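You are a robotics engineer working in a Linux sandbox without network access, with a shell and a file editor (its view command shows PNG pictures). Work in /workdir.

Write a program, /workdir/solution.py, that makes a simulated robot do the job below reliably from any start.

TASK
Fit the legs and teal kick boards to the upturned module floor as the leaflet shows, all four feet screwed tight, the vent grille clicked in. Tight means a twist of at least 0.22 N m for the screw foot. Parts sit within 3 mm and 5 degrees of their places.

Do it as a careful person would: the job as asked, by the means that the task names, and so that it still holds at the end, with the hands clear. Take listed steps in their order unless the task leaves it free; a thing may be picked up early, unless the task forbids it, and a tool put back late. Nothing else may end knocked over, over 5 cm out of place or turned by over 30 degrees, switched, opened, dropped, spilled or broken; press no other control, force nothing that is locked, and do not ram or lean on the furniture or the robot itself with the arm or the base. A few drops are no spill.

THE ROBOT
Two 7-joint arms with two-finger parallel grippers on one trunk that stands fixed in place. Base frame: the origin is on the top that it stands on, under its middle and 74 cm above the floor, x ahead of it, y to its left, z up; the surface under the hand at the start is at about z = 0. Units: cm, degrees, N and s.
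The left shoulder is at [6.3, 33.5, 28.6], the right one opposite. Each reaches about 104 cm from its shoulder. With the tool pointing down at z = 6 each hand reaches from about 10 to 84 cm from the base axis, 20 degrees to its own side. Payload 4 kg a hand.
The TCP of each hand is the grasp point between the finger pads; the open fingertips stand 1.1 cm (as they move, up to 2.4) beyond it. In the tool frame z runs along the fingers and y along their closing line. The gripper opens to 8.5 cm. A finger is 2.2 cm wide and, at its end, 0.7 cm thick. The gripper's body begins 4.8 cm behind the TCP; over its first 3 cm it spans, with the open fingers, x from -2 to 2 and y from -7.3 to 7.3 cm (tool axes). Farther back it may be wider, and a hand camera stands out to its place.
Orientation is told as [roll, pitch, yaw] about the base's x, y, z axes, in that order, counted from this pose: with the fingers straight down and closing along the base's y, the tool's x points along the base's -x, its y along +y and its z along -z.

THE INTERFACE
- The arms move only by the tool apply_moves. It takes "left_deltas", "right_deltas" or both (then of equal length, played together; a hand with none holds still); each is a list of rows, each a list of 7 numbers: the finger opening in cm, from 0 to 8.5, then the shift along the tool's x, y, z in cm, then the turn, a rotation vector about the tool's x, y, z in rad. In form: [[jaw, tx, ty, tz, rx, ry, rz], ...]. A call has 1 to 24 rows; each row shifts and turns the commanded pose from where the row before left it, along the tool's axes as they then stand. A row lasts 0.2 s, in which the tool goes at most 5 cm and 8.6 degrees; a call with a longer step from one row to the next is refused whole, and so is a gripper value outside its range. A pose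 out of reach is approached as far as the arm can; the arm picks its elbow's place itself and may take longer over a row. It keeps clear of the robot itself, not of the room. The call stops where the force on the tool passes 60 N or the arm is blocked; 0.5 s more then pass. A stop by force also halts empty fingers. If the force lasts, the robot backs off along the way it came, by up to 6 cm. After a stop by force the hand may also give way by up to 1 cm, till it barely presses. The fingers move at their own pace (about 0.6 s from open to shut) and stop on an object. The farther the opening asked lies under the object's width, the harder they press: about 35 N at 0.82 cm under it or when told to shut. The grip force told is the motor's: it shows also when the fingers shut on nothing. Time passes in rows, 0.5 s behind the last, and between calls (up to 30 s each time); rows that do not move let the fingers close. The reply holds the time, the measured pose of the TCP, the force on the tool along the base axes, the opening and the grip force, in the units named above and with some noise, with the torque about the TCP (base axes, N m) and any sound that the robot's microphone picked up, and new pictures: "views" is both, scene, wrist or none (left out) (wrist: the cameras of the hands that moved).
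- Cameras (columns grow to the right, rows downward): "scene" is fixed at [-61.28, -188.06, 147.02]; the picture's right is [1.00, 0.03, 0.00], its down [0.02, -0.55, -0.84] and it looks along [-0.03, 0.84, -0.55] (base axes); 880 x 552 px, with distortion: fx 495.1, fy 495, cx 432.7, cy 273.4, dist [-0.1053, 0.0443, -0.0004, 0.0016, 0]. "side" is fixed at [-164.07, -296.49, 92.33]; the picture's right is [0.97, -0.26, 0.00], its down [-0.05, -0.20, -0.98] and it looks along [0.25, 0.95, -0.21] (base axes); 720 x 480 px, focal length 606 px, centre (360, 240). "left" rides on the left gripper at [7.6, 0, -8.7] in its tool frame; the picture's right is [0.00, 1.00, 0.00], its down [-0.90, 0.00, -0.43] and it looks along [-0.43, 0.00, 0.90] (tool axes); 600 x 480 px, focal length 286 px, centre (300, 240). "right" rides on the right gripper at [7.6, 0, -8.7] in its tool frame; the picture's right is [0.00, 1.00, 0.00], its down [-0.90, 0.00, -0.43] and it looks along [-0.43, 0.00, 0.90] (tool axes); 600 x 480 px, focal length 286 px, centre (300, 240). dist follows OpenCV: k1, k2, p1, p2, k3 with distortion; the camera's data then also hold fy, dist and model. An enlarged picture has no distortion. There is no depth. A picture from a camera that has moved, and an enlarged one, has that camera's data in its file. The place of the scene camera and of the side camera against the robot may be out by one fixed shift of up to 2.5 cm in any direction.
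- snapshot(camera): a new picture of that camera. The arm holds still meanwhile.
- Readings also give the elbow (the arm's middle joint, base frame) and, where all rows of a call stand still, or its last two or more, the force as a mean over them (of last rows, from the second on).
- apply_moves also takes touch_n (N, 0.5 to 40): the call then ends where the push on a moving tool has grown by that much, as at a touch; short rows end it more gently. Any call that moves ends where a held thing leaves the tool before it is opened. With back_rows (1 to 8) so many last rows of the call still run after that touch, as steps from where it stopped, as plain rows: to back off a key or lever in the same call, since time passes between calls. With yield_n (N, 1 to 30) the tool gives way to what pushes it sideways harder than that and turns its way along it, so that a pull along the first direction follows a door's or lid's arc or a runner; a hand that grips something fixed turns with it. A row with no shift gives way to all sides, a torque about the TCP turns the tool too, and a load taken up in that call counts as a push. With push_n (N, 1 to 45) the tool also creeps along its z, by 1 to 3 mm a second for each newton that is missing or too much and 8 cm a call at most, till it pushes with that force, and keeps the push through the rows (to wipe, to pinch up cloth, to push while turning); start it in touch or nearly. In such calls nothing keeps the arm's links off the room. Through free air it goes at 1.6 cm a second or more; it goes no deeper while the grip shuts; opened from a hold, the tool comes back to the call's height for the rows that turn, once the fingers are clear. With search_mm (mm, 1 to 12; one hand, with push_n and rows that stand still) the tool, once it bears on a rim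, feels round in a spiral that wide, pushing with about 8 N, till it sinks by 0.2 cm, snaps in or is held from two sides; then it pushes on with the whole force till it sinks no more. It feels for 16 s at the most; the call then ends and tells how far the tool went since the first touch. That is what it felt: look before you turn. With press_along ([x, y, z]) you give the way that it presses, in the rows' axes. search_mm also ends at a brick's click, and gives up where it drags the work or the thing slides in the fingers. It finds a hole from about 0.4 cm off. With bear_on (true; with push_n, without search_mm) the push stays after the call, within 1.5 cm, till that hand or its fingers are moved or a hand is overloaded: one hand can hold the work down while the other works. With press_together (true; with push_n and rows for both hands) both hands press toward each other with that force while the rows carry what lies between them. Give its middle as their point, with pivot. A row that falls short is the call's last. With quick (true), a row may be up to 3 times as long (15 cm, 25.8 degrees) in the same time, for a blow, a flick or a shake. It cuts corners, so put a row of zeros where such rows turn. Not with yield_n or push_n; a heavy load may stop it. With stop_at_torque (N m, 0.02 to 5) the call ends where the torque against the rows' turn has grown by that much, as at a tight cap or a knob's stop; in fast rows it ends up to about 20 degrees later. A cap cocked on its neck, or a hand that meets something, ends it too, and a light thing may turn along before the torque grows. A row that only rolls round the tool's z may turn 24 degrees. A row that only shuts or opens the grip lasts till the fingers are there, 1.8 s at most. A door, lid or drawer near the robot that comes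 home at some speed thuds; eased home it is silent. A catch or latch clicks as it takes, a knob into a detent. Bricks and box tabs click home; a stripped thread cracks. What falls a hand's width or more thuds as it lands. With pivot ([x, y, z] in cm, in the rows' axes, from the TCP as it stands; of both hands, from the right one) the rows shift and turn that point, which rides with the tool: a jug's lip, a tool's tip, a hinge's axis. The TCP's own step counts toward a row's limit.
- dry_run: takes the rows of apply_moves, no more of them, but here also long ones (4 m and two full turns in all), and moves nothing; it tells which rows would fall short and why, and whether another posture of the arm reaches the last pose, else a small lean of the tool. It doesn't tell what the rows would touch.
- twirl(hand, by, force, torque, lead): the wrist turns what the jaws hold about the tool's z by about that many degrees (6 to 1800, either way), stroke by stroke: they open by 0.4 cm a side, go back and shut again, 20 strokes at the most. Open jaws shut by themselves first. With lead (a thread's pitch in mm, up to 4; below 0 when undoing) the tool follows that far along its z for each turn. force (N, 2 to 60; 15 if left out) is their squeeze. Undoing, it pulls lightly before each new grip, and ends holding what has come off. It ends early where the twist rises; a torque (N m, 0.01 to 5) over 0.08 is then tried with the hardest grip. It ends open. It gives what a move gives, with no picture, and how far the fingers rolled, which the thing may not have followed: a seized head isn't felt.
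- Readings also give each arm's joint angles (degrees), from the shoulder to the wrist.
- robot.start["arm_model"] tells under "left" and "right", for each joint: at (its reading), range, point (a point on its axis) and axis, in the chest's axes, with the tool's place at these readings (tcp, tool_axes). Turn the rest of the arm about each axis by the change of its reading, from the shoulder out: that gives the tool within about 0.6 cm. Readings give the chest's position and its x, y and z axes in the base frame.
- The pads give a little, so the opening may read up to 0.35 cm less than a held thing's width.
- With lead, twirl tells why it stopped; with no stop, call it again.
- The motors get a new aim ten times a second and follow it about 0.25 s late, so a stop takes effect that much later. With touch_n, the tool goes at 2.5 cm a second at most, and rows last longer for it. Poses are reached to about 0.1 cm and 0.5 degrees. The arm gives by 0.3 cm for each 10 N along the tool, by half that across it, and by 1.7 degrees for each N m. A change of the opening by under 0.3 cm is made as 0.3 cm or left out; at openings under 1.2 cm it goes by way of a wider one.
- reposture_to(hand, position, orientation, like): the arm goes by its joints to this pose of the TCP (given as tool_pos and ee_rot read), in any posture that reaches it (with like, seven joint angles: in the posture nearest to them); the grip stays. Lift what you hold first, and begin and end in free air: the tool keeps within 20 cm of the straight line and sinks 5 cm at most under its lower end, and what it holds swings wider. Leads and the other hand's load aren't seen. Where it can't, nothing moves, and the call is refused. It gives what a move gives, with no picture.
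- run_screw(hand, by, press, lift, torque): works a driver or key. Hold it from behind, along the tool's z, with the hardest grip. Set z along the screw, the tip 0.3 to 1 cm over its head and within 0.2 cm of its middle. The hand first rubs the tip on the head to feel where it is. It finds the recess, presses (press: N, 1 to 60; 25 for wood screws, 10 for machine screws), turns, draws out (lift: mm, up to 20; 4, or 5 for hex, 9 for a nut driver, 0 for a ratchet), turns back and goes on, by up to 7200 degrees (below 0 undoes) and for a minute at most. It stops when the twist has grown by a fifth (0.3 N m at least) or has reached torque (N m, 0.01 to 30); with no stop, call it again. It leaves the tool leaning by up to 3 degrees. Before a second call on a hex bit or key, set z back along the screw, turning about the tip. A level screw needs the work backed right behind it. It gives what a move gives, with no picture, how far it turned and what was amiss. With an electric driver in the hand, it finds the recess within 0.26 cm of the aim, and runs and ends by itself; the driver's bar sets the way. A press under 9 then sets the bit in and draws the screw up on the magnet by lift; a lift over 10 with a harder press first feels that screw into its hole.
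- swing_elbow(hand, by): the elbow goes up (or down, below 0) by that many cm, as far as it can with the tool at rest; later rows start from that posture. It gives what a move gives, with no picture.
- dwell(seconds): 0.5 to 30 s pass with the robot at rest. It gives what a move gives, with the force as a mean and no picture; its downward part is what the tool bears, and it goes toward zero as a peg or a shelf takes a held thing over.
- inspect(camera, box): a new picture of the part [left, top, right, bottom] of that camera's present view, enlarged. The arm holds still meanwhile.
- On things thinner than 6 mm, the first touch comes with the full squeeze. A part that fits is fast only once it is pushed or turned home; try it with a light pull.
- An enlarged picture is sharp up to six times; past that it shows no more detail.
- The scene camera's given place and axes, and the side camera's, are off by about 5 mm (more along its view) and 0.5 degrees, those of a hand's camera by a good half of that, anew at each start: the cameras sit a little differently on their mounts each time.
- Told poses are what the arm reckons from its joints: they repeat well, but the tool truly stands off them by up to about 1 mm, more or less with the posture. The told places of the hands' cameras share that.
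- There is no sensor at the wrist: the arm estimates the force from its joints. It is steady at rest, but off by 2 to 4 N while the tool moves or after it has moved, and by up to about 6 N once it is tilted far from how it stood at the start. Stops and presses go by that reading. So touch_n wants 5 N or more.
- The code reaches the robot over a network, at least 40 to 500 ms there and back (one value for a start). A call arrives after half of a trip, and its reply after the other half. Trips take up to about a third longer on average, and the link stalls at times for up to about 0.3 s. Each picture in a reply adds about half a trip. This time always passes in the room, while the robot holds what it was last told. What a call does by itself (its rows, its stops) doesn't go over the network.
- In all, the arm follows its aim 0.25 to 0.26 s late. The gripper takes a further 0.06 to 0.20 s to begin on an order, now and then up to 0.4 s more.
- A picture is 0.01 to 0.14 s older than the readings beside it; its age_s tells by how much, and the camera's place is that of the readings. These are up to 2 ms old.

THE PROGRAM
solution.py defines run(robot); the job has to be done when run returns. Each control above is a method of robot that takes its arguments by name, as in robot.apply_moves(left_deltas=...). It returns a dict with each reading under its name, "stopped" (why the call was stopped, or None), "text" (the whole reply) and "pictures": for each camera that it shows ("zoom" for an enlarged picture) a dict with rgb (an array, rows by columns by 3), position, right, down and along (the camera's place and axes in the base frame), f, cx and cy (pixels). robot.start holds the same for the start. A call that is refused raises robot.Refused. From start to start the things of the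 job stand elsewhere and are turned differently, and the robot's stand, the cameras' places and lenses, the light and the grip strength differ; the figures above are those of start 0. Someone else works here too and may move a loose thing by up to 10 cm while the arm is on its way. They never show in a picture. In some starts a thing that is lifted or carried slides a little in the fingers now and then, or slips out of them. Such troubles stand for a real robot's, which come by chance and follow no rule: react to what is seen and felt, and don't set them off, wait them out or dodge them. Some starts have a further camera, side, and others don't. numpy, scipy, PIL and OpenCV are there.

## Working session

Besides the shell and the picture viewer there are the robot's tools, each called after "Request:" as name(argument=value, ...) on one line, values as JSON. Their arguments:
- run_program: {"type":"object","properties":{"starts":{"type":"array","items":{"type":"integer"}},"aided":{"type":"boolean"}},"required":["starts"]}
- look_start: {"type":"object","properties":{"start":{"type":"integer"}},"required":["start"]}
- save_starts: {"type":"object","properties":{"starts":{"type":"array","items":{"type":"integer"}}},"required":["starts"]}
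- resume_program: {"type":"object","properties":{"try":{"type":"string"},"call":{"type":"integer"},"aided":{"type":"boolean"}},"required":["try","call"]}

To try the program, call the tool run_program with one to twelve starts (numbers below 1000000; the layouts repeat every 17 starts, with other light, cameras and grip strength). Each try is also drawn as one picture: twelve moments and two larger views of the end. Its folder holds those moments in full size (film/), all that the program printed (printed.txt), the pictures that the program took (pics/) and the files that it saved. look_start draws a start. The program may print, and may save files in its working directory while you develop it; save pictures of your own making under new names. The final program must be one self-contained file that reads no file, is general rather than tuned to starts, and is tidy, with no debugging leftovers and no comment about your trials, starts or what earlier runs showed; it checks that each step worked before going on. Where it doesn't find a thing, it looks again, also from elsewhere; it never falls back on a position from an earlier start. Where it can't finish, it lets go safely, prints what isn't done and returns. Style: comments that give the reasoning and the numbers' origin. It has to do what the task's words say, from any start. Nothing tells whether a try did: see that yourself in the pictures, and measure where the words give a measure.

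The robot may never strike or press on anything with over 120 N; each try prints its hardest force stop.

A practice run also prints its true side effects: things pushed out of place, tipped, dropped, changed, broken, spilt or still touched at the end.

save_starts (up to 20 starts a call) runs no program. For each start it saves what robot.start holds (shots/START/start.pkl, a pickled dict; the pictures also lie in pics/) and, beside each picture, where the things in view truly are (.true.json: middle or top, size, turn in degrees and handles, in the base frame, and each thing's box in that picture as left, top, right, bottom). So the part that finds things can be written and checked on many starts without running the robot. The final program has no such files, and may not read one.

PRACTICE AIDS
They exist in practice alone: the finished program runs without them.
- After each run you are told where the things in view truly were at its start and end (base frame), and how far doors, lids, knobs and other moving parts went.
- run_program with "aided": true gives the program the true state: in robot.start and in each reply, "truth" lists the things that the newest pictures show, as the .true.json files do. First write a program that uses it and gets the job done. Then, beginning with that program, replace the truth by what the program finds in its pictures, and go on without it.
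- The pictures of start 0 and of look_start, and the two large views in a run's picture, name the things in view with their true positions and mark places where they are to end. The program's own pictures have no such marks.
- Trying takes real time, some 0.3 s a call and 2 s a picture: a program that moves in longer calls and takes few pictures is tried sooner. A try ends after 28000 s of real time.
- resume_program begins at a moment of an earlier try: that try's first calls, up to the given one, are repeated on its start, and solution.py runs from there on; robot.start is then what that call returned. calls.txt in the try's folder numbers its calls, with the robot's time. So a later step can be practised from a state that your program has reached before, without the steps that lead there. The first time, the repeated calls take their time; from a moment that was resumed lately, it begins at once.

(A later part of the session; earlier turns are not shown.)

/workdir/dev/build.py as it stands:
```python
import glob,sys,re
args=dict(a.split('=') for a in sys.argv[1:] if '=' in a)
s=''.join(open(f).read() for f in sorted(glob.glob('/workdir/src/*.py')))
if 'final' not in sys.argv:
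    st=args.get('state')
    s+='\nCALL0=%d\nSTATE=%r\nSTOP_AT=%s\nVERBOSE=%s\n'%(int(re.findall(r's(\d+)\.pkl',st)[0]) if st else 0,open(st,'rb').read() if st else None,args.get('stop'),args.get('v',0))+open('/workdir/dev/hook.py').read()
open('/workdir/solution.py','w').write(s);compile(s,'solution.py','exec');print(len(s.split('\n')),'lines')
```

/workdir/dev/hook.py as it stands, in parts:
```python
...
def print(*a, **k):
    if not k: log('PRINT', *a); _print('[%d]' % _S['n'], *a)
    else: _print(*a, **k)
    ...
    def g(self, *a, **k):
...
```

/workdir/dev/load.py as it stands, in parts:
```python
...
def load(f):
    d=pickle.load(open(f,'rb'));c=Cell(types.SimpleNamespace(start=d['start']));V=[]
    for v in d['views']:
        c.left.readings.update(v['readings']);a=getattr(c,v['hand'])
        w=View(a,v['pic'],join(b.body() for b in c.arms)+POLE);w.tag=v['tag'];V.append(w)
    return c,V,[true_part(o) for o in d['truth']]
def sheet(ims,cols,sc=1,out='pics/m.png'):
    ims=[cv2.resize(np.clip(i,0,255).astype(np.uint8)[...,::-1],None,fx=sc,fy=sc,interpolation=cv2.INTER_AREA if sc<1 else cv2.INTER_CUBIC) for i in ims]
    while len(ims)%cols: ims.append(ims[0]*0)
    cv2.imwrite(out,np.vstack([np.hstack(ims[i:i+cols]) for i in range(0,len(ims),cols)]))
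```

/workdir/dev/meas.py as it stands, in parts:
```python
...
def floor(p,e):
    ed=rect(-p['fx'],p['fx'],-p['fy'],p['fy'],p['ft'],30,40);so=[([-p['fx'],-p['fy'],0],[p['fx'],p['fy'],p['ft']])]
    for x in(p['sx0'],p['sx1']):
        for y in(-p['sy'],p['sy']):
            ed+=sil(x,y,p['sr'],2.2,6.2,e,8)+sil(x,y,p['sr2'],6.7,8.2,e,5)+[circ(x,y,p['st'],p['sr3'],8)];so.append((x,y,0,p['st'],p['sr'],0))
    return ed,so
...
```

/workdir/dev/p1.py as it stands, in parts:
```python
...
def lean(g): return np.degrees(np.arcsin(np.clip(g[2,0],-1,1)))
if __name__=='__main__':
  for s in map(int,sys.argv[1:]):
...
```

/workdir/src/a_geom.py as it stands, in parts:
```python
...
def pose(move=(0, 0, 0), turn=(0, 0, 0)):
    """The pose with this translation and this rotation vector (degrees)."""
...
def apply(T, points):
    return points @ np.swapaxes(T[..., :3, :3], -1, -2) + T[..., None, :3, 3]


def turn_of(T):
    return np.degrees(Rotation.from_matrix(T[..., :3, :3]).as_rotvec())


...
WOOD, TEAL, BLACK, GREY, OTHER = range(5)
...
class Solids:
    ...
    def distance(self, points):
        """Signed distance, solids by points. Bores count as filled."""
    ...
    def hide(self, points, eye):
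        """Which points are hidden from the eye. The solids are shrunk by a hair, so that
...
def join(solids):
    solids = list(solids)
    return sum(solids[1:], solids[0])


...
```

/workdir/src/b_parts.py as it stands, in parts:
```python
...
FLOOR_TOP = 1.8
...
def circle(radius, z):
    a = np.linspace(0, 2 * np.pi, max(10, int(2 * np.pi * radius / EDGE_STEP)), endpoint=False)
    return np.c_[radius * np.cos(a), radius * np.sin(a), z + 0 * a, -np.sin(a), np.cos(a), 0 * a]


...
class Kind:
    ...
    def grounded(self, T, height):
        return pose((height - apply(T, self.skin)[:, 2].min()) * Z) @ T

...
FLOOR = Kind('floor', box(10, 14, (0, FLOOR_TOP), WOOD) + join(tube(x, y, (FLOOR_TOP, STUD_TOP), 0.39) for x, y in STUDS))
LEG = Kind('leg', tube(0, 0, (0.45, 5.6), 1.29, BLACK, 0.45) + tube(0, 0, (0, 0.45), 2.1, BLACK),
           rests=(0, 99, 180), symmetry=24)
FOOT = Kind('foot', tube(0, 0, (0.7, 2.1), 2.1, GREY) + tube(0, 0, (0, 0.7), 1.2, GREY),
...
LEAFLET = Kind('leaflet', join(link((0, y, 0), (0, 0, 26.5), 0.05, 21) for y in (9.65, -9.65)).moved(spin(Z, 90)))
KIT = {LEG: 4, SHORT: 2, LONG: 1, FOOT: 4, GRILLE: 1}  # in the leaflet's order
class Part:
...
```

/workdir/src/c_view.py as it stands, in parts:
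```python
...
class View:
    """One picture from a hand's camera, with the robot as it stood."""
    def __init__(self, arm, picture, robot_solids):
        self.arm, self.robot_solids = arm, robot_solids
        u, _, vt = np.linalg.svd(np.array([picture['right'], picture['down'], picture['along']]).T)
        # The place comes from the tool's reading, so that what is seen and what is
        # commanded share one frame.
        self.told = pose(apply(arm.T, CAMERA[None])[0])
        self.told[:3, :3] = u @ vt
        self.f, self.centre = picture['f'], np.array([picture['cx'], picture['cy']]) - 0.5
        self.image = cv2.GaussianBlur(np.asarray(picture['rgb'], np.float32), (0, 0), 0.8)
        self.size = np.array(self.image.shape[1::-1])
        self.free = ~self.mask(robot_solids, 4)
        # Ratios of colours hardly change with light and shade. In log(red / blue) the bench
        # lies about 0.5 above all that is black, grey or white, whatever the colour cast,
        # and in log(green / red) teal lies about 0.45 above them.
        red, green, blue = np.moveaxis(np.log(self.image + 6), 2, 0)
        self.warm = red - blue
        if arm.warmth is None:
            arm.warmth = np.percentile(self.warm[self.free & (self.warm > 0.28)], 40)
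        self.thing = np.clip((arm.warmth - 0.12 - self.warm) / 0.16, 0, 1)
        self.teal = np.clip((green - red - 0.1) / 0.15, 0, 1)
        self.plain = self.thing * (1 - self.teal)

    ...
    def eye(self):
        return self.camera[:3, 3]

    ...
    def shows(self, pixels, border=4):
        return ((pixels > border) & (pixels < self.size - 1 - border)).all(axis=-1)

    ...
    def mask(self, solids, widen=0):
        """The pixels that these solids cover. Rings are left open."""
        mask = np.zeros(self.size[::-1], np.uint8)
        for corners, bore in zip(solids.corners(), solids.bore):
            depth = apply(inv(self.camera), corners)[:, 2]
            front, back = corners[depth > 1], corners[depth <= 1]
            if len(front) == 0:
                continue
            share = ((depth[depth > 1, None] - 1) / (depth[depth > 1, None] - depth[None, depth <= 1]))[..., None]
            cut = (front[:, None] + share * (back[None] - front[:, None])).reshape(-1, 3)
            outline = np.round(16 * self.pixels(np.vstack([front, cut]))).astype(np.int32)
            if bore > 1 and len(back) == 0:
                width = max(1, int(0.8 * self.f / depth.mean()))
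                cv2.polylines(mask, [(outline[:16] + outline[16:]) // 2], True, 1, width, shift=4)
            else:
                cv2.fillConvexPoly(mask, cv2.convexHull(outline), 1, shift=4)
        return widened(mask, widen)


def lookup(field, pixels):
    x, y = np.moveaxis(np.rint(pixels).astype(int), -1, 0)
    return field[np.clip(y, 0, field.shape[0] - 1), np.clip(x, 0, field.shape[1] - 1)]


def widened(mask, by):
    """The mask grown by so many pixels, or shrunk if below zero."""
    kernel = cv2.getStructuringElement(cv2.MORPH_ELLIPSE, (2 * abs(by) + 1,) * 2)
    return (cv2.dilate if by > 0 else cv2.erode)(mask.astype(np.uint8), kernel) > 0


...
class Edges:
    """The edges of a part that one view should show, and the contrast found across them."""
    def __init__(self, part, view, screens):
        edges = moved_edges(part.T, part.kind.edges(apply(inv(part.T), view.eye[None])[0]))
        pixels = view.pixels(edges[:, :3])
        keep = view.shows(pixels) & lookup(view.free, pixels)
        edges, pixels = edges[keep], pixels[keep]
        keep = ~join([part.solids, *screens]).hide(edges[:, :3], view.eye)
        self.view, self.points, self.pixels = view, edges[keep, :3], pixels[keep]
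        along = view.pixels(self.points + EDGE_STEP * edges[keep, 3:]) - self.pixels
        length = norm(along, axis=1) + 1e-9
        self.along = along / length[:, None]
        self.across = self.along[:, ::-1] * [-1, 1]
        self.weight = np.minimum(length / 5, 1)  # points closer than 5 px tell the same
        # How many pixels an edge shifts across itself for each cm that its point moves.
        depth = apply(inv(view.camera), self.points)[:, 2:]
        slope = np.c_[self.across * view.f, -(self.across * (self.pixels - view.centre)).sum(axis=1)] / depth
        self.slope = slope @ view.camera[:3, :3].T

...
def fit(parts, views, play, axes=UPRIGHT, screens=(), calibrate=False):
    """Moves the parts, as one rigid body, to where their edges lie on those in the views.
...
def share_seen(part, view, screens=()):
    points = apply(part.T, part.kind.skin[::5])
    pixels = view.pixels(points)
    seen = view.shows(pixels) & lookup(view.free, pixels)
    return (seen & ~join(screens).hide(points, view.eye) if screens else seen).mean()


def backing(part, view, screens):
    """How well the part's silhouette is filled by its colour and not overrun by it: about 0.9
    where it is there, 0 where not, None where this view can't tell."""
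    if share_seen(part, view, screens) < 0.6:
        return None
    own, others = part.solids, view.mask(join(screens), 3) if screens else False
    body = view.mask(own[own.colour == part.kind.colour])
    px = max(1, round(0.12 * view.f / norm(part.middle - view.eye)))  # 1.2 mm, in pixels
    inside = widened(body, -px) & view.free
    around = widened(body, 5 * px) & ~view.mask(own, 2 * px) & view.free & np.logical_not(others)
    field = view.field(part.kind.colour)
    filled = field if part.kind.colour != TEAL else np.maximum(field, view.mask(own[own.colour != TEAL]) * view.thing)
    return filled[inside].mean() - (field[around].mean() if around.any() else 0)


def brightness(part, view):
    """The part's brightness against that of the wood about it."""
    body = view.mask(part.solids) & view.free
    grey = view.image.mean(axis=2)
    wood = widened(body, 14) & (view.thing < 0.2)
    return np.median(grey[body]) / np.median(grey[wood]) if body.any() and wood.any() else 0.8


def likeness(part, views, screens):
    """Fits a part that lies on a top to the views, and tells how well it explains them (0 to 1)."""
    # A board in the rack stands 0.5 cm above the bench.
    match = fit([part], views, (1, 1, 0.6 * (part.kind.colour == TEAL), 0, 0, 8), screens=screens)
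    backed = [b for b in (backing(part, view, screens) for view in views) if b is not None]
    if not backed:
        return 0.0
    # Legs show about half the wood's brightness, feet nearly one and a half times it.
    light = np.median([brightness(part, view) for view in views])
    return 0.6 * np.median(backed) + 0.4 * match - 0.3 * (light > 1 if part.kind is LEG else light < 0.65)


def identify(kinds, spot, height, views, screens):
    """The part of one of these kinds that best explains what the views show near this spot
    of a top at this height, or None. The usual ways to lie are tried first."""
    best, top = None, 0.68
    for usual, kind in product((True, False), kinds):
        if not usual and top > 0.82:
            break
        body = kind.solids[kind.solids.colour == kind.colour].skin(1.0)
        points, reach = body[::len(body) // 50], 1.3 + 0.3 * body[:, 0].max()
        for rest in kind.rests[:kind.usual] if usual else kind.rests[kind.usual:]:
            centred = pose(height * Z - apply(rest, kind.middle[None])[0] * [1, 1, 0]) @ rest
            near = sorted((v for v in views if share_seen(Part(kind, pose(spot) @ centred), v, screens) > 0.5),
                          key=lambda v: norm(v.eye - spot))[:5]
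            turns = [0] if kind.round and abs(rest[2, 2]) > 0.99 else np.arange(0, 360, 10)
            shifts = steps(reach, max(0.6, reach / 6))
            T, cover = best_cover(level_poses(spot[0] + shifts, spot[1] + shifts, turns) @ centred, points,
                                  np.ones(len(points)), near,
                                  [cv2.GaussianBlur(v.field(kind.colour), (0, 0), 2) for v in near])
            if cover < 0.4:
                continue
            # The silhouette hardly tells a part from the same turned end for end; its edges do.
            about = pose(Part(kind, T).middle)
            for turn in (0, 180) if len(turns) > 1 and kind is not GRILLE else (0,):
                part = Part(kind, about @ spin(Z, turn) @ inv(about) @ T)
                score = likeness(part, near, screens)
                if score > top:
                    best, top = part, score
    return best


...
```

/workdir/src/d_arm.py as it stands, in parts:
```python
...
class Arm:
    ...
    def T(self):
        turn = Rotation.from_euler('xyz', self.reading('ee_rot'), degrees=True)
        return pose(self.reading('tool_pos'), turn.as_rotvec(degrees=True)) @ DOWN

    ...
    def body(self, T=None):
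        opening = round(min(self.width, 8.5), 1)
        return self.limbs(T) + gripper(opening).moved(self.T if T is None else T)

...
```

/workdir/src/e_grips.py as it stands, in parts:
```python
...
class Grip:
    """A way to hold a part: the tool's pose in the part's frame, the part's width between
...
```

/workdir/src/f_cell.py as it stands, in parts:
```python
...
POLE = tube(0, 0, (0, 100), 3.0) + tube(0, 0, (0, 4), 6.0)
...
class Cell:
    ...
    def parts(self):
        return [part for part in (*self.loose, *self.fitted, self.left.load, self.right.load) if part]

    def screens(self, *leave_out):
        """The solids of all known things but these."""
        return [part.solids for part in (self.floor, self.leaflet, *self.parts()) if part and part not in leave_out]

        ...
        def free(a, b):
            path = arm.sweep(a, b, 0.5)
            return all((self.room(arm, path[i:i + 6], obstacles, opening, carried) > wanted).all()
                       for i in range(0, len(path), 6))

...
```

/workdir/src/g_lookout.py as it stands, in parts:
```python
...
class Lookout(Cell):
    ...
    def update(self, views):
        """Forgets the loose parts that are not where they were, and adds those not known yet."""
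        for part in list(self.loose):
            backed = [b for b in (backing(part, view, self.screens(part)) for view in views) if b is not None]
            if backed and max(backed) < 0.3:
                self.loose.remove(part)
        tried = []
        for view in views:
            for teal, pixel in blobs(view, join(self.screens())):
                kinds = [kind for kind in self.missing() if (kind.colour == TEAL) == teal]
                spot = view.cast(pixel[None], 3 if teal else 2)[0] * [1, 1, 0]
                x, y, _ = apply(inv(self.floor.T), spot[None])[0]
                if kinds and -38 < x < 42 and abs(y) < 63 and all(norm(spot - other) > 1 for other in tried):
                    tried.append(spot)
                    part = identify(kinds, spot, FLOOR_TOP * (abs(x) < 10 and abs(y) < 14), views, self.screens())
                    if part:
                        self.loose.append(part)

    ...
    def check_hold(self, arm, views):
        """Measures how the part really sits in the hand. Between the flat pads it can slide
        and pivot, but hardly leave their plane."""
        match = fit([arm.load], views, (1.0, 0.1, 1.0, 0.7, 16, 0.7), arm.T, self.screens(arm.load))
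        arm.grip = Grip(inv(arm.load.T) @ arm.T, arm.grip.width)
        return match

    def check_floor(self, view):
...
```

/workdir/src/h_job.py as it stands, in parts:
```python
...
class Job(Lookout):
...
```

Request:
run_program(starts=[0])

```text
start 0: the program ran to its end; ended at 473 s after 224 calls; force stops 0; side effects: none; picture: runs/019_start0/film.png
truly, at the start (base frame, cm): plinth leg middle [14.7, -36.0, 2.8], turned 165.0 degrees; plinth leg middle [14.7, -45.3, 2.8], turned -38.0 degrees; plinth leg middle [57.4, -43.3, 2.8], turned -99.0 degrees; plinth leg middle [32.2, -26.2, 2.8], turned -107.0 degrees; short kick board middle [34.5, 18.0, 3.4], turned 0.0 degrees; short kick board middle [34.5, 27.0, 3.4], turned 0.0 degrees; long kick board middle [35.5, 35.8, 3.4], turned 0.0 degrees; screw foot middle [35.3, -37.6, 1.1], turned 139.0 degrees; screw foot middle [23.7, -40.9, 1.1], turned -39.0 degrees; screw foot middle [47.3, -10.5, 1.1], turned -102.0 degrees; vent grille middle [44.4, -33.1, 0.9], turned 115.0 degrees; plinth leaflet middle [61.9, -8.2, 13.3], turned -90.0 degrees; module floor middle [32.5, -5.0, 4.3], turned -90.0 degrees
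truly, at the end (base frame, cm): plinth leg middle [38.2, 4.6, 4.6], turned -75.0 degrees; plinth leg middle [26.7, -14.4, 4.6], turned 67.0 degrees; plinth leg middle [38.3, -14.4, 4.6], turned -54.0 degrees; plinth leg middle [26.6, 4.5, 4.6], turned -51.0 degrees; short kick board middle [34.5, 18.0, 3.4], turned 0.0 degrees; short kick board middle [34.5, 27.0, 3.4], turned 0.0 degrees; long kick board middle [35.5, 35.8, 3.4], turned 0.0 degrees; screw foot middle [9.7, -23.7, 1.1], turned -124.0 degrees; screw foot middle [35.3, -37.6, 1.1], turned 139.0 degrees; screw foot middle [23.7, -40.9, 1.1], turned -39.0 degrees; screw foot middle [47.3, -10.5, 1.1], turned -102.0 degrees; vent grille middle [44.4, -33.1, 0.9], turned 115.0 degrees; module floor middle [32.5, -5.0, 4.3], turned -90.0 degrees; plinth leaflet middle [61.9, -8.2, 13.3], turned -90.0 degrees
[55] Trying again: the leg did not go in.
[171] Trying again: the short board is not where it was.
[174] Trying again: the short board is not where it was.
[179] Trying again: the short board is not where it was.
[184] Trying again: the short board is not where it was.
[189] Trying again: the short board is not where it was.
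[194] Trying again: the short board is not where it was.
[199] Trying again: the short board is not where it was.
[204] Trying again: the short board is not where it was.
[209] Trying again: the short board is not where it was.
[214] Trying again: the short board is not where it was.
[219] Trying again: the short board is not where it was.
[224] Trying again: the short board is not where it was.
[224] Traceback (most recent call last):
  File "solution.py", line 1490, in run
    _run(robot)
    ~~~~^^^^^^^
  File "solution.py", line 1394, in run
    job.fit_part(kind)
    ~~~~~~~~~~~~^^^^^^
  File "solution.py", line 1476, in _checkpointed
    return _fit_part(self, kind)
  File "solution.py", line 1385, in fit_part
    raise Setback(f'the {kind.name} could not be fitted')
<run_path>.Setback: the short board could not be fitted
```

```bash
cd /workdir; cut -c1-250 runs/019_start0/log.txt | sed -n '1,135p' | grep -v travel
```

```text
0 0s  survey
9 22s    . l swing 0 {'by': 20} [27.91 42.77 31.98] F [ 0.7  0.2 -0.6] w 8.51  
34 76s   update + [('leg', [14.7, -45.4, 2.8], 1.0), ('leg', [57.4, -43.4, 2.8], 1.0), ('foot', [23.6, -41.0, 1.0], 1.0), ('foot', [35.3, -37.7, 1.1], 1.0), ('grille', [44.4, -33.1, 0.9], 0.0), ('leg', [14.7, -36.1, 2.8], 1.0), ('leg', [32.2, -26.3, 
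34 76s  === fit_part leg
34 76s  pick leg 
34 76s   choose [ 57.4 -43.4   2.8] right grip [0.   0.   4.99] [ 0.  0. -1.] q [-11.  46.  89.  -0.  45.   4.] cpu 4.2
38 107s   confirm 0.84 [-0.02  0.05 -0.  ]
38 107s   update + [] - [] cpu 0.0
40 111s   . r apply 9 {'touch_n': 10.0} [ 57.31 -43.36   4.93] F [-0.3 -0.7  0.6] w 4.6  
43 115s   check_hold m 0.72 d [ 0.05  0.03 -0.06] [-0.14 -0.32  0.  ] at [ 57.33 -43.51  10.82] cpu 0.0
43 115s  insert right 
45 120s   check_hold m 0.85 d [-0.06  0.    0.04] [0.05 0.65 0.  ] at [ 38.31 -14.52  14.24] cpu 0.0
45 120s   line_up right 
48 124s    check_hold m 0.82 d [ 0. -0. -0.] [0.   0.04 0.  ] at [ 38.35 -14.55  12.  ] cpu 0.0
48 124s    check_floor m 0.99 [-0.01  0.02 -0.05] cpu 0.0
52 134s   . r apply 24 {'touch_n': 8.0} [ 38.28 -14.5    8.23] F [-0.9 -0.5 -0.4] w 2.55  
53 136s   . r apply 6 {'touch_n': 8.0} [ 38.23 -14.49   6.76] F [ 0.1 -1.4  0.1] w 2.55  
54 137s   check_hold m 0.38 d [-0.21 -0.01 -0.32] [-0.01 11.9  -0.03] at [ 38.05 -14.6    4.91] cpu 0.0
55 139s  PRINT Trying again: the leg did not go in.
55 139s  insert right 
57 142s   check_hold m 0.40 d [-0.23  0.02  0.26] [ 0.01  2.62 -0.01] at [ 38.07 -14.8   14.06] cpu 0.0
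57 142s   line_up right 
61 147s    check_hold m 0.41 d [-0.3   0.01  0.47] [-0.01  7.06 -0.  ] at [ 37.92 -14.75  11.62] cpu 0.0
61 147s    check_floor m 0.94 [-0.01 -0.04  0.02] cpu 0.0
65 152s    check_hold m 0.66 d [ 0.34 -0.02 -0.14] [ -0.01 -11.88  -0.06] at [ 38.57 -14.42  11.98] cpu 0.0
65 152s    check_floor m 0.94 [ 0.    0.01 -0.03] cpu 0.0
69 157s    check_hold m 0.80 d [ 0.4   0.   -0.25] [ 0.04 -9.58  0.02] at [ 38.71 -14.32  12.12] cpu 0.0
69 157s    check_floor m 0.94 [0.   0.02 0.  ] cpu 0.1
73 162s    check_hold m 0.77 d [-0.    0.    0.01] [0.02 0.02 0.  ] at [ 38.32 -14.63  11.97] cpu 0.0
73 162s    check_floor m 0.99 [0.01 0.03 0.01] cpu 0.0
77 171s   . r apply 24 {'touch_n': 8.0} [ 38.22 -14.52   8.13] F [-0.2 -0.2  0.2] w 2.55  
78 174s   . r apply 6 {'touch_n': 8.0} [ 38.22 -14.48   6.8 ] F [-1.2 -0.8  0.8] w 2.55  
79 175s   check_hold m 0.46 d [-0.27  0.04 -0.26] [ 0.07 12.24 -0.05] at [ 38.01 -14.67   4.86] cpu 0.0
82 179s   check_floor m 0.88 [-0.02  0.04  0.01] cpu 0.1
82 179s   offset leg [0.03 0.12] cpu 0.0
82 179s  === fit_part leg
82 179s  pick leg 
82 179s   choose [ 32.2  -26.31   2.8 ] right grip [0.   0.   4.99] [ 0.  0. -1.] q [ 14.  26. 138.  -0.  15.  -1.] cpu 3.1
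85 187s   confirm 0.86 [0.02 0.08 0.  ]
85 187s   update + [] - [] cpu 0.0
87 191s   . r apply 9 {'touch_n': 10.0} [ 32.18 -26.22   4.95] F [-0.4 -1.   1.2] w 4.56  
90 196s   check_hold m 0.74 d [-0.06  0.02  0.01] [0.08 0.32 0.  ] at [ 32.16 -26.25  10.72] cpu 0.0
90 196s  insert right 
92 200s   check_hold m 0.80 d [ 0.17 -0.01 -0.1 ] [ 0.11 -1.85  0.  ] at [26.83  4.72 14.45] cpu 0.0
92 200s   line_up right 
96 205s    check_hold m 0.80 d [-0.09 -0.01  0.12] [0.04 1.47 0.  ] at [26.6   4.4  11.82] cpu 0.0
96 205s    check_floor m 0.79 [ 0.02 -0.06  0.05] cpu 0.2
100 210s    check_hold m 0.82 d [ 0.1   0.01 -0.11] [ 0.  -1.4  0. ] at [26.75  4.49 12.05] cpu 0.0
100 210s    check_floor m 0.82 [ 0.01 -0.   -0.03] cpu 0.1
104 220s   . r apply 24 {'touch_n': 8.0} [26.56  4.31  8.11] F [-1.9  0.   0.5] w 2.43  
105 222s   . r apply 6 {'touch_n': 8.0} [26.58  4.31  6.83] F [ 0.3 -1.1  2.2] w 2.43  
106 223s   check_hold m 0.57 d [-0.06  0.01  0.17] [ 0.03  5.58 -0.  ] at [26.67  4.41  4.54] cpu 0.0
109 227s   check_floor m 0.82 [-0.    0.01  0.06] cpu 0.1
109 227s   offset leg [0.08 0.24] cpu 0.0
109 227s  === fit_part leg
109 227s  pick leg 
109 227s   choose [ 14.67 -45.44   2.8 ] right grip [-0.82  0.    5.22] [ 0.5   0.   -0.87] q [-58.  36. 132.   2.  43.   1.] cpu 2.2
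112 238s   confirm 0.72 [-0.01  0.07 -0.  ]
112 238s   update + [] - [] cpu 0.1
114 242s   . r apply 9 {'touch_n': 10.0} [ 15.1  -46.07   5.27] F [ 0.6 -0.7  1.3] w 4.6  
117 246s   check_hold m 0.94 d [ 0.06  0.01 -0.07] [ 0.03  0.36 -0.02] at [ 14.67 -45.47  10.92] cpu 0.0
117 246s  insert right 
119 252s   check_hold m 0.65 d [ 0.61 -0.    0.03] [  0.02 -12.17  -0.  ] at [ 27.14 -14.25  14.06] cpu 0.0
119 252s   line_up right 
123 257s    check_hold m 0.82 d [-0.44  0.01  0.06] [-0.03  8.72  0.03] at [ 26.4  -14.85  12.08] cpu 0.0
123 257s    check_floor m 0.86 [ 0.04  0.03 -0.09] cpu 0.1
127 262s    check_hold m 0.67 d [ 0.42  0.   -0.05] [-0.04 -8.11 -0.02] at [ 27.04 -14.28  11.82] cpu 0.0
127 262s    check_floor m 0.91 [-0.01  0.    0.06] cpu 0.0
131 267s    check_hold m 0.78 d [-0.43 -0.02  0.05] [0.01 8.02 0.02] at [ 26.4  -14.82  12.07] cpu 0.0
131 267s    check_floor m 0.88 [-0.01  0.    0.  ] cpu 0.0
135 272s    check_hold m 0.91 d [-0.01  0.02  0.01] [-0.05  0.37  0.03] at [ 26.76 -14.51  12.03] cpu 0.0
135 272s    check_floor m 0.91 [ 0.04  0.01 -0.  ] cpu 0.1
139 281s   . r apply 24 {'touch_n': 8.0} [ 27.08 -14.14   8.63] F [-1.9 -0.8  1. ] w 2.39  
140 283s   . r apply 6 {'touch_n': 8.0} [ 27.08 -14.07   7.25] F [-1.1 -0.2  2. ] w 2.39  
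141 285s   check_hold m 0.84 d [ 0.   -0.    0.01] [ 0.03 -0.34 -0.01] at [ 26.72 -14.46   4.66] cpu 0.0
144 289s   check_floor m 0.88 [-0.02  0.01 -0.07] cpu 0.1
144 289s   offset leg [0.03 0.55] cpu 0.0
144 289s  === fit_part leg
144 289s  pick leg 
144 289s   choose [ 14.7  -36.14   2.8 ] right grip [-0.82  0.    5.22] [ 0.5   0.   -0.87] q [-17.  34. 142.  -2.  33.  -0.] cpu 1.5
147 296s   confirm 0.81 [-0.    0.04 -0.  ]
147 296s   update + [] - [] cpu 0.0
149 300s   . r apply 9 {'touch_n': 10.0} [ 15.47 -36.28   5.26] F [ 0.1 -0.7  1.3] w 4.6  
152 304s   check_hold m 0.00 d [-0. -0.  0.] [ 0. -0. -0.] at [ 14.74 -36.09  10.85] cpu 0.0
152 304s  insert right 
154 310s   check_hold m 0.90 d [0.   0.01 0.01] [-0.16 -0.88  0.08] at [38.56  4.49 14.15] cpu 0.0
154 310s   line_up right 
158 316s    check_hold m 0.92 d [ 0.02 -0.01  0.01] [-0.08  0.12  0.06] at [38.41  4.45 12.02] cpu 0.0
158 316s    check_floor m 0.83 [-0.09 -0.06  0.03] cpu 0.1
162 326s   . r apply 24 {'touch_n': 8.0} [38.    5.26  8.65] F [-0.2 -0.1 -0.4] w 2.58  
163 328s   . r apply 6 {'touch_n': 8.0} [38.04  5.34  7.12] F [-0.7 -2.4 -0.1] w 2.58  
164 329s   check_hold m 0.86 d [-0.    0.01 -0.02] [-0.04 -0.17  0.03] at [38.25  4.59  4.69] cpu 0.0
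167 333s   check_floor m 0.73 [-0.02 -0.01  0.14] cpu 0.1
167 333s   offset leg [0.02 0.47] cpu 0.0
167 333s  === fit_part short board
167 333s  pick short board 
167 333s   choose [34.54 24.49  3.54] left grip [0.   0.   5.65] [ 0.  0. -1.] q [-17.  26. 133.   0.  21. -17.] cpu 1.1
171 346s   confirm 0.00 [-0.07 -0.01  0.07]
171 346s   update + [] - [] cpu 0.5
171 346s  PRINT Trying again: the short board is not where it was.
171 346s  pick short board 
171 346s   choose [34.55 15.5   3.44] left grip [0.   0.   5.65] [ 0.  0. -1.] q [-32.  28. 126.   0.  25. -32.] cpu 0.5
174 352s   confirm 0.00 [-0.08 -0.06  0.16]
174 352s   update + [] - [] cpu 1.2
174 352s  PRINT Trying again: the short board is not where it was.
174 352s  pick short board 
```

```bash
cd /workdir; cat > dev/ov.py <<'EOF'
exec(open('/workdir/dev/load.py').read())
_KINDS = {k.name: k for k in (*KIT, FLOOR, LEAFLET)}
def lv(run,n):
    f=glob.glob('/workdir/runs/%s*/v%04d.pkl'%(run,n))[0];v=pickle.load(open(f,'rb'));d=v['state']
    j=Job(types.SimpleNamespace(start=d['readings']));P=lambda p: p and Part(_KINDS[p[0]], p[1])
    j.floor, j.leaflet, j.loose, j.fitted = P(d['floor']), P(d['leaflet']), [P(p) for p in d['loose']], [P(p) for p in d['fitted']]
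    for a, (m, w, jaw, load, grip) in zip(j.arms, d['arms']): a.mount, a.warmth, a.jaw, a.load, a.grip = m, w, jaw, P(load), grip and Grip(*grip)
    arm=getattr(j,v['hand']);pic={**v['pic'],'rgb':cv2.imdecode(v['pic']['rgb'],1)}
    w=View(arm,pic,join(a.body() for a in j.arms)+POLE);w.rgb=pic['rgb'];w.truth=v['truth']
    return j,arm,w
def overlay(j,v,parts=None,crop=None,sc=1,gamma=1,label='',mask=True):
    im=(255*(v.rgb/255.)**gamma).astype(np.uint8);x0,y0,x1,y1=crop or (0,0,600,480)
    im=cv2.resize(im[y0:y1,x0:x1],None,fx=sc,fy=sc,interpolation=cv2.INTER_CUBIC)
    if mask:
        m=cv2.resize(v.free[y0:y1,x0:x1].astype(np.uint8),im.shape[1::-1],interpolation=cv2.INTER_NEAREST)
        cv2.drawContours(im,cv2.findContours(m,cv2.RETR_LIST,cv2.CHAIN_APPROX_NONE)[0],-1,(0,0,255),1)
    for p in (parts if parts is not None else [p for p in [j.floor]+j.parts() if p]):
        try: e=Edges(p,v,j.screens(p))
        except Exception: continue
        col=(255,0,0) if p in (j.left.load,j.right.load) else (255,255,0) if p in j.loose else (0,255,0)
        for x,y in (e.pixels-[x0,y0]+.5)*sc-.5: cv2.circle(im,(int(round(x)),int(round(y))),1 if sc>1 else 0,col,-1)
    cv2.putText(im,label,(3,13),0,.45,(255,255,0),1)
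    return im
if __name__=='__main__' and sys.argv[0].endswith('ov.py'):
    kw=dict(a.split('=') for a in sys.argv[2:] if '=' in a);ims=[]
    for n in [a for a in sys.argv[2:] if '=' not in a]:
        run=sys.argv[1]
        if ':' in n: run,n=run+n.split(':')[0],n.split(':')[1]
        j,arm,v=lv(run,int(n))
        ims.append(overlay(j,v,[] if kw.get('bare') else None,crop=eval(kw.get('crop','None')),sc=float(kw.get('sc',1)),gamma=float(kw.get('g',1)),label=run[-8:]+' '+n,mask=not kw.get('bare')))
    sheet(ims,int(kw.get('cols',2)))
EOF
python dev/ov.py 019_start0 43 48 54 119 123 152 crop=190,120,410,380 sc=2 cols=3 g=0.6
```

```text
(no output)
```

View /workdir/pics/m.png

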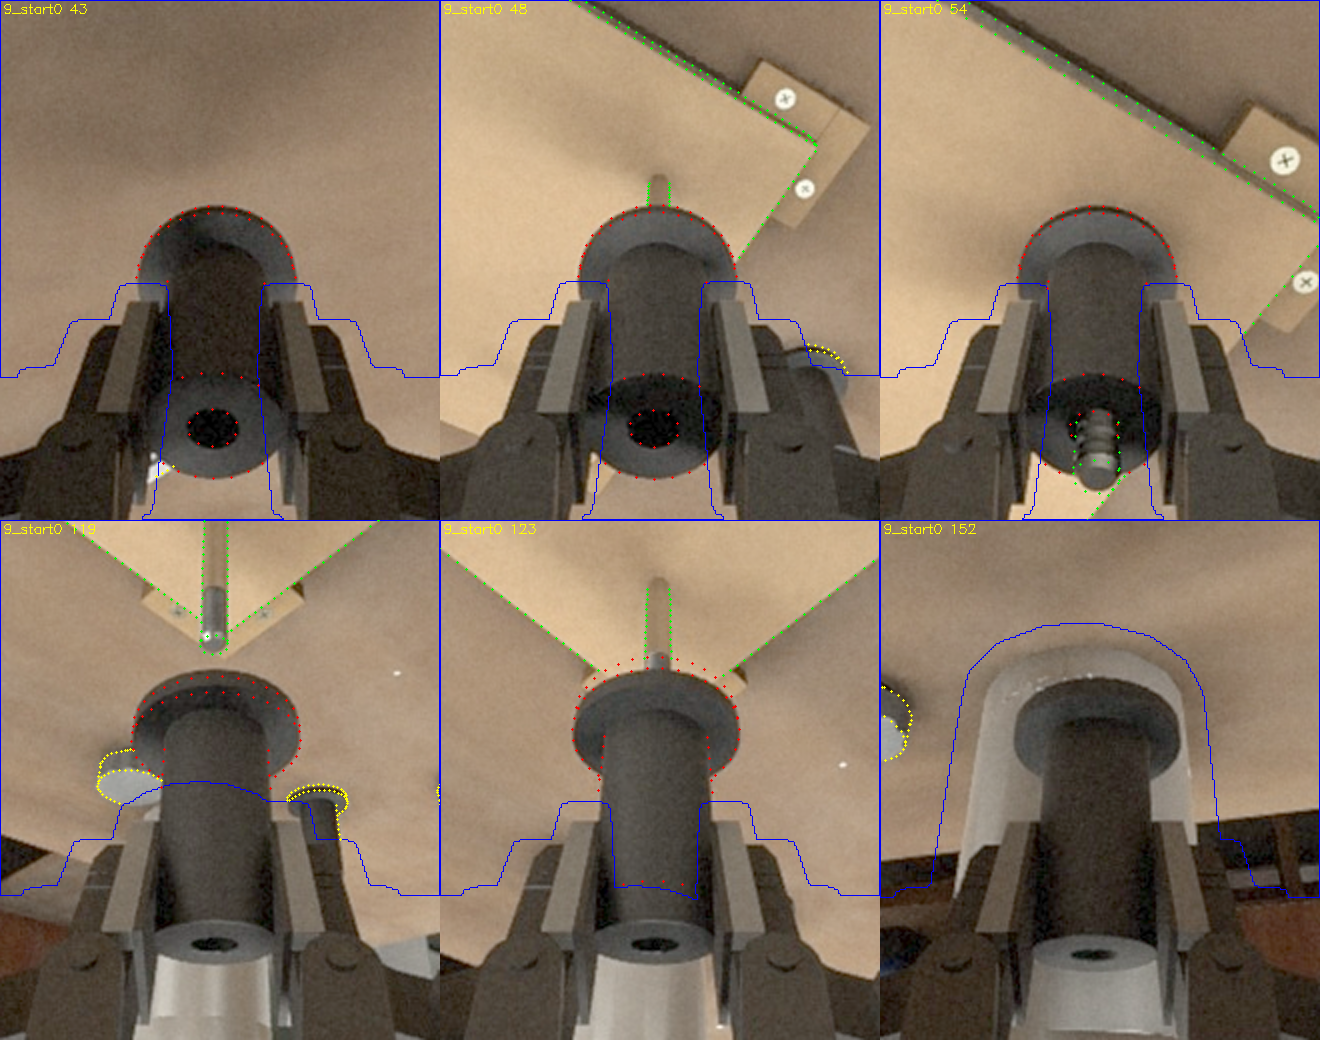

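```bash
cd /workdir; python - <<'EOF'
p='/workdir/src/c_view.py';s=open(p).read()
s=s.replace('''        pixels = view.pixels(edges[:, :3])
        keep = view.shows(pixels) & lookup(view.free, pixels)
        edges, pixels = edges[keep], pixels[keep]
        keep = ~join([part.solids, *screens]).hide(edges[:, :3], view.eye)
        self.view, self.points, self.pixels = view, edges[keep, :3], pixels[keep]
''','''        edges = edges[view.shows(view.pixels(edges[:, :3]))]
        keep = ~join([part.solids, view.robot_solids, *screens]).hide(edges[:, :3], view.eye)
        self.view, self.points, self.pixels = view, edges[keep, :3], view.pixels(edges[keep, :3])
''')
s=s.replace('''        self.arm, self.robot_solids = arm, robot_solids
''','''        self.arm = arm
''')
s=s.replace('''        self.free = ~self.mask(robot_solids, 4)
''','''        self.robot_solids = robot_solids[robot_solids.distance(self.eye[None])[:, 0] > 0.5]  # all but the camera itself
        self.free = ~self.mask(robot_solids, 4)
''')
a=s.index('def backing(');b=s.index('def brightness(')
s=s[:a]+'''def backing(part, view, screens):
    """How well the part's silhouette is filled by its colour and not overrun by it: about 0.9
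    where it is there, 0 where not."""
    own = part.solids
    body = view.mask(own[own.colour == part.kind.colour])
    px = max(1, round(0.12 * view.f / norm(part.middle - view.eye)))  # 1.2 mm, in pixels
    inside = widened(body, -px) & view.free
    around = widened(body, 5 * px) & ~view.mask(own, 2 * px) & view.free & ~view.mask(join(screens), 3)
    field = view.field(part.kind.colour)
    filled = field if part.kind.colour != TEAL else np.maximum(field, view.mask(own[own.colour != TEAL]) * view.thing)
    return (filled[inside].mean() if inside.any() else 0) - (field[around].mean() if around.any() else 0)


'''+s[b:]
s=s.replace('''    backed = [b for b in (backing(part, view, screens) for view in views) if b is not None]
    if not backed:
        return 0.0
''','''    backed = [backing(part, view, screens) for view in views]
''')
open(p,'w').write(s)
p='/workdir/src/g_lookout.py';s=open(p).read()
s=s.replace('''            backed = [b for b in (backing(part, view, self.screens(part)) for view in views) if b is not None]
''','''            screens = self.screens(part)
            backed = [backing(part, view, screens) for view in views if share_seen(part, view, screens) > 0.7]
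''')
s=s.replace('''        match = fit([arm.load], views, (1.0, 0.1, 1.0, 0.7, 16, 0.7), arm.T, self.screens(arm.load))
        arm.grip = Grip(inv(arm.load.T) @ arm.T, arm.grip.width)
        return match
''','''        part, screens = arm.load, self.screens(arm.load)
        slid = Part(part.kind, part.T)
        match = fit([part], views, (0.2, 0.1, 0.15, 0.7, 2, 0.7), arm.T, screens)
        # Dark edges are faint, so a larger slide is believed only if it fits clearly better.
        better = fit([slid], views, (1.0, 0.1, 1.0, 0.7, 16, 0.7), arm.T, screens)
        if better > match + 0.1:
            part.T, match = slid.T, better
        arm.grip = Grip(inv(part.T) @ arm.T, arm.grip.width)
        return match
''')
open(p,'w').write(s)
p='/workdir/src/b_parts.py';s=open(p).read()
s=s.replace("rests=(0, 99, 180), symmetry=24)","rests=(0, 99, 180), symmetry=24, marks=[circle(1.29, 0.45)])")
open(p,'w').write(s)
EOF
cat > dev/t1.py <<'EOF'
exec(open('dev/ov.py').read())
j0,a0,_=lv('019_start0',43);g=a0.grip
for n in (43,45,48,54,57,61,65,69,73,79,90,92,96,100,106,117,119,123,127,131,135,141,152,154,158,164):
    j,arm,v=lv('019_start0',n)
    if n in (90,117,152): g=arm.grip
    arm.grip=g;arm.load.T=arm.T@g.hold
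    m=j.check_hold(arm,[v]);print(n,'%.2f'%m,(arm.grip.hold[:3,3]-g.hold[:3,3]),turn_of(arm.grip.hold@g.T).round(1),end=' ; ')
for n in (171,174):
    j,arm,v=lv('019_start0',n);p=min(j.loose,key=lambda p:norm(p.middle-arm.T[:3,3]));print(likeness(p,[v],j.screens(p)),p.middle)
EOF
python dev/t1.py; python dev/ov.py 019_start0 171 174
```

```text
43 0.62 [ 0.02  0.03 -0.01] [-0.2  0.2  0. ] ; 45 0.80 [ 0.01  0.03 -0.02] [-0.   0.3  0. ] ; 48 0.77 [ 0.01  0.02 -0.01] [-0.   0.3  0. ] ; 54 0.77 [0.02 0.02 0.  ] [0.  0.4 0. ] ; 57 0.79 [ 0.01  0.04 -0.02] [-0.   0.2  0. ] ; 61 0.75 [ 0.02  0.04 -0.03] [-0.   0.1  0. ] ; 65 0.75 [ 0.02  0.03 -0.05] [-0.1 -0.1  0. ] ; 69 0.73 [ 0.02  0.02 -0.01] [0.  0.3 0. ] ; 73 0.67 [ 0.02  0.02 -0.  ] [ 0.   0.4 -0. ] ; 79 0.68 [0.04 0.02 0.01] [ 0.   0.6 -0. ] ; 90 0.69 [-0.04  0.01 -0.  ] [ 0.1  0.1 -0. ] ; 92 0.76 [ 0.02  0.   -0.03] [ 0.2 -1.  -0. ] ; 96 0.77 [ 0.02 -0.01  0.02] [ 0.  -0.1 -0. ] ; 100 0.75 [0.03 0.01 0.02] [ 0.1 -0.1 -0. ] ; 106 0.75 [0.04 0.01 0.03] [ 0.1 -0.   0. ] ; 117 0.95 [0.02 0.01 0.03] [ 0.1 -0.1 -0.1] ; 119 0.86 [0.09 0.01 0.13] [-0.  -2.2  0. ] ; 123 0.82 [0.11 0.01 0.11] [-0.  -1.8  0. ] ; 127 0.82 [0.09 0.02 0.12] [-0.  -2.3  0. ] ; 131 0.82 [ 0.09 -0.01  0.11] [-0.  -2.1 -0. ] ; 135 0.85 [0.09 0.02 0.12] [-0.  -2.3  0. ] ; 141 0.83 [0.09 0.01 0.12] [-0.1 -2.4  0. ] ; 152 0.79 [0.01 0.04 0.02] [-0.2 -0.2  0.1] ; 154 0.82 [-0.03  0.03  0.03] [-0.2 -0.7  0.1] ; 158 0.84 [-0.01  0.02  0.03] [-0.2 -0.5  0.1] ; 164 0.71 [-0.02  0.03  0.02] [-0.2 -0.7  0.1] ; 0.9716190063125598 [34.47 24.46  3.63]
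0.9637845895100317 [34.47 15.43  3.61]
```

View /workdir/pics/m.png

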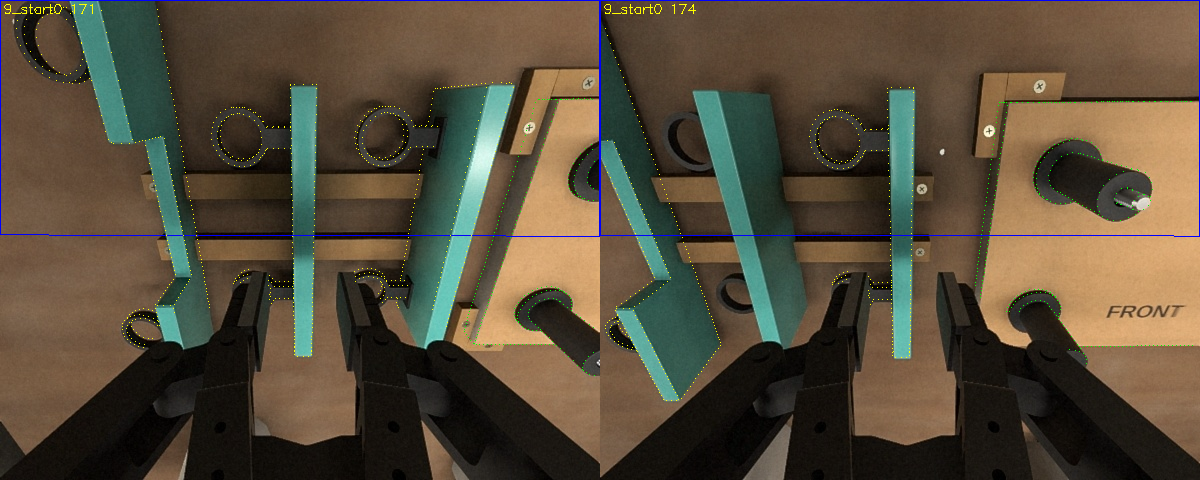

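```bash
cd /workdir; python - <<'EOF'
p='/workdir/src/c_view.py';s=open(p).read()
s=s.replace('''            outline = np.round(16 * self.pixels(np.vstack([front, cut]))).astype(np.int32)
''','''            outline = self.pixels(np.vstack([front, cut]))
            if (outline.max(axis=0) < 0).any() or (outline.min(axis=0) > self.size).any():
                continue
            outline = np.round(16 * outline).astype(np.int32)
''')
s=s.replace('''    # A board in the rack stands 0.5 cm above the bench.
    match = fit([part], views, (1, 1, 0.6 * (part.kind.colour == TEAL), 0, 0, 8), screens=screens)
''','''    match = fit([part], views, (1, 1, 0, 0, 0, 8), screens=screens)
''')
s=s.replace('''def identify(kinds, spot, height, views, screens):
    """The part of one of these kinds that best explains what the views show near this spot
    of a top at this height, or None. The usual ways to lie are tried first."""''','''def support(floor, kind, spot):
    """The height at which a part rests there: on the floor's panel, in the rack's slots or on the bench."""
    x, y, _ = apply(inv(floor.T), spot[None])[0]
    if abs(x) < 10 and abs(y) < 14:
        return FLOOR_TOP
    return 0.5 if kind.colour == TEAL and abs(x - 2) < 4 and 17 < y < 40.5 else 0.0


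def identify(kinds, spot, floor, views, screens):
    """The part of one of these kinds that best explains what the views show near this spot,
    or None. The usual ways to lie are tried first."""''')
s=s.replace("centred = pose(height * Z - apply(","centred = pose(support(floor, kind, spot) * Z - apply(")
s=s.replace('''            about = pose(Part(kind, T).middle)
''','''            about = pose(Part(kind, T).middle)
            T = kind.grounded(T, support(floor, kind, about[:3, 3]))
''')
open(p,'w').write(s)
p='/workdir/src/g_lookout.py';s=open(p).read()
s=s.replace("identify(kinds, spot, FLOOR_TOP * (abs(x) < 10 and abs(y) < 14), views","identify(kinds, spot, self.floor, views")
open(p,'w').write(s)
EOF
python dev/ov.py 019_start0 171 174 sc=0.5; python - <<'EOF'
__name__='x'
exec(open('/workdir/dev/ov.py').read())
j,arm,v=lv('019_start0',171);print(v.free.mean())
for i in range(len(v.robot_solids.bore)):
    m=v.mask(v.robot_solids[i:i+1]).mean()
    if m>.05: print(i,m,v.robot_solids.T[i,:3,3],v.robot_solids.half[i])
EOF
python dev/build.py state=runs/019_start0/s0167.pkl; sed -n '165,169p' runs/019_start0/calls.txt | cut -c1-150
```

```text
0.49182291666666667
7 0.06000347222222222 [34.46 19.56 17.23] [1.1  0.8  3.21]
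13 0.059090277777777776 [34.46 29.63 17.25] [1.1  0.8  3.21]
15 0.08772222222222222 [34.46 24.59 18.8 ] [2.   3.5  1.45]
16 0.08210069444444444 [34.46 24.58 22.55] [3.7 4.2 3.7]
1508 lines
165 330.9 s apply_moves
166 332.3 s apply_moves
167 333.4 s apply_moves
168 340.4 s apply_moves
169 342.0 s apply_moves
```

```bash
cd /workdir; sed -i 's/self.free = ~self.mask(robot_solids, 4)/self.free = ~self.mask(self.robot_solids, 4)/' src/c_view.py; python - <<'EOF'
p='/workdir/src/c_view.py';s=open(p).read()
s=s.replace('''            outline = self.pixels(np.vstack([front, cut]))
            if (outline.max(axis=0) < 0).any() or (outline.min(axis=0) > self.size).any():
                continue
            outline = np.round(16 * outline).astype(np.int32)
''','''            outline = np.round(16 * self.pixels(np.vstack([front, cut]))).astype(np.int32)
''')
open(p,'w').write(s)
__name__='x'
exec(open('/workdir/dev/ov.py').read())
j,arm,v=lv('019_start0',171);print(v.free.mean())
EOF
python dev/build.py state=runs/019_start0/s0167.pkl
```

```text
0.7423333333333333
1505 lines
```

Request:
resume_program(try="019_start0", call=167)

```text
start 0: the program ran to its end; ended at 1674 s after 283 calls; force stops 0; side effects: none; picture: runs/020_start0/film.png
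truly, at the start (base frame, cm): plinth leg middle [14.7, -36.0, 2.8], turned 165.0 degrees; plinth leg middle [14.7, -45.3, 2.8], turned -38.0 degrees; plinth leg middle [57.4, -43.3, 2.8], turned -99.0 degrees; plinth leg middle [32.2, -26.2, 2.8], turned -107.0 degrees; short kick board middle [34.5, 18.0, 3.4], turned 0.0 degrees; short kick board middle [34.5, 27.0, 3.4], turned 0.0 degrees; long kick board middle [35.5, 35.8, 3.4], turned 0.0 degrees; screw foot middle [35.3, -37.6, 1.1], turned 139.0 degrees; screw foot middle [23.7, -40.9, 1.1], turned -39.0 degrees; screw foot middle [47.3, -10.5, 1.1], turned -102.0 degrees; vent grille middle [44.4, -33.1, 0.9], turned 115.0 degrees; plinth leaflet middle [61.9, -8.2, 13.3], turned -90.0 degrees; module floor middle [32.5, -5.0, 4.3], turned -90.0 degrees
truly, at the end (base frame, cm): plinth leg middle [38.2, 4.6, 4.6], turned -75.0 degrees; plinth leg middle [26.7, -14.5, 4.6], turned 67.0 degrees; plinth leg middle [38.2, -14.5, 4.6], turned -54.0 degrees; plinth leg middle [26.6, 4.5, 4.6], turned -51.0 degrees; short kick board middle [32.4, 5.9, 4.7], turned -180.0 degrees; short kick board middle [32.5, -16.0, 4.7], turned 0.0 degrees; long kick board middle [25.6, -5.1, 4.7], turned -90.0 degrees; screw foot middle [26.6, 4.5, 8.4], turned 24.0 degrees; screw foot middle [38.2, 4.5, 8.4], turned 178.0 degrees; screw foot middle [26.6, -14.5, 8.4], turned -46.0 degrees; screw foot middle [38.2, -14.5, 8.4], turned 153.0 degrees; vent grille middle [23.3, -5.1, 5.7], turned 90.0 degrees
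[250] Trying again: the foot is not where it was.
```

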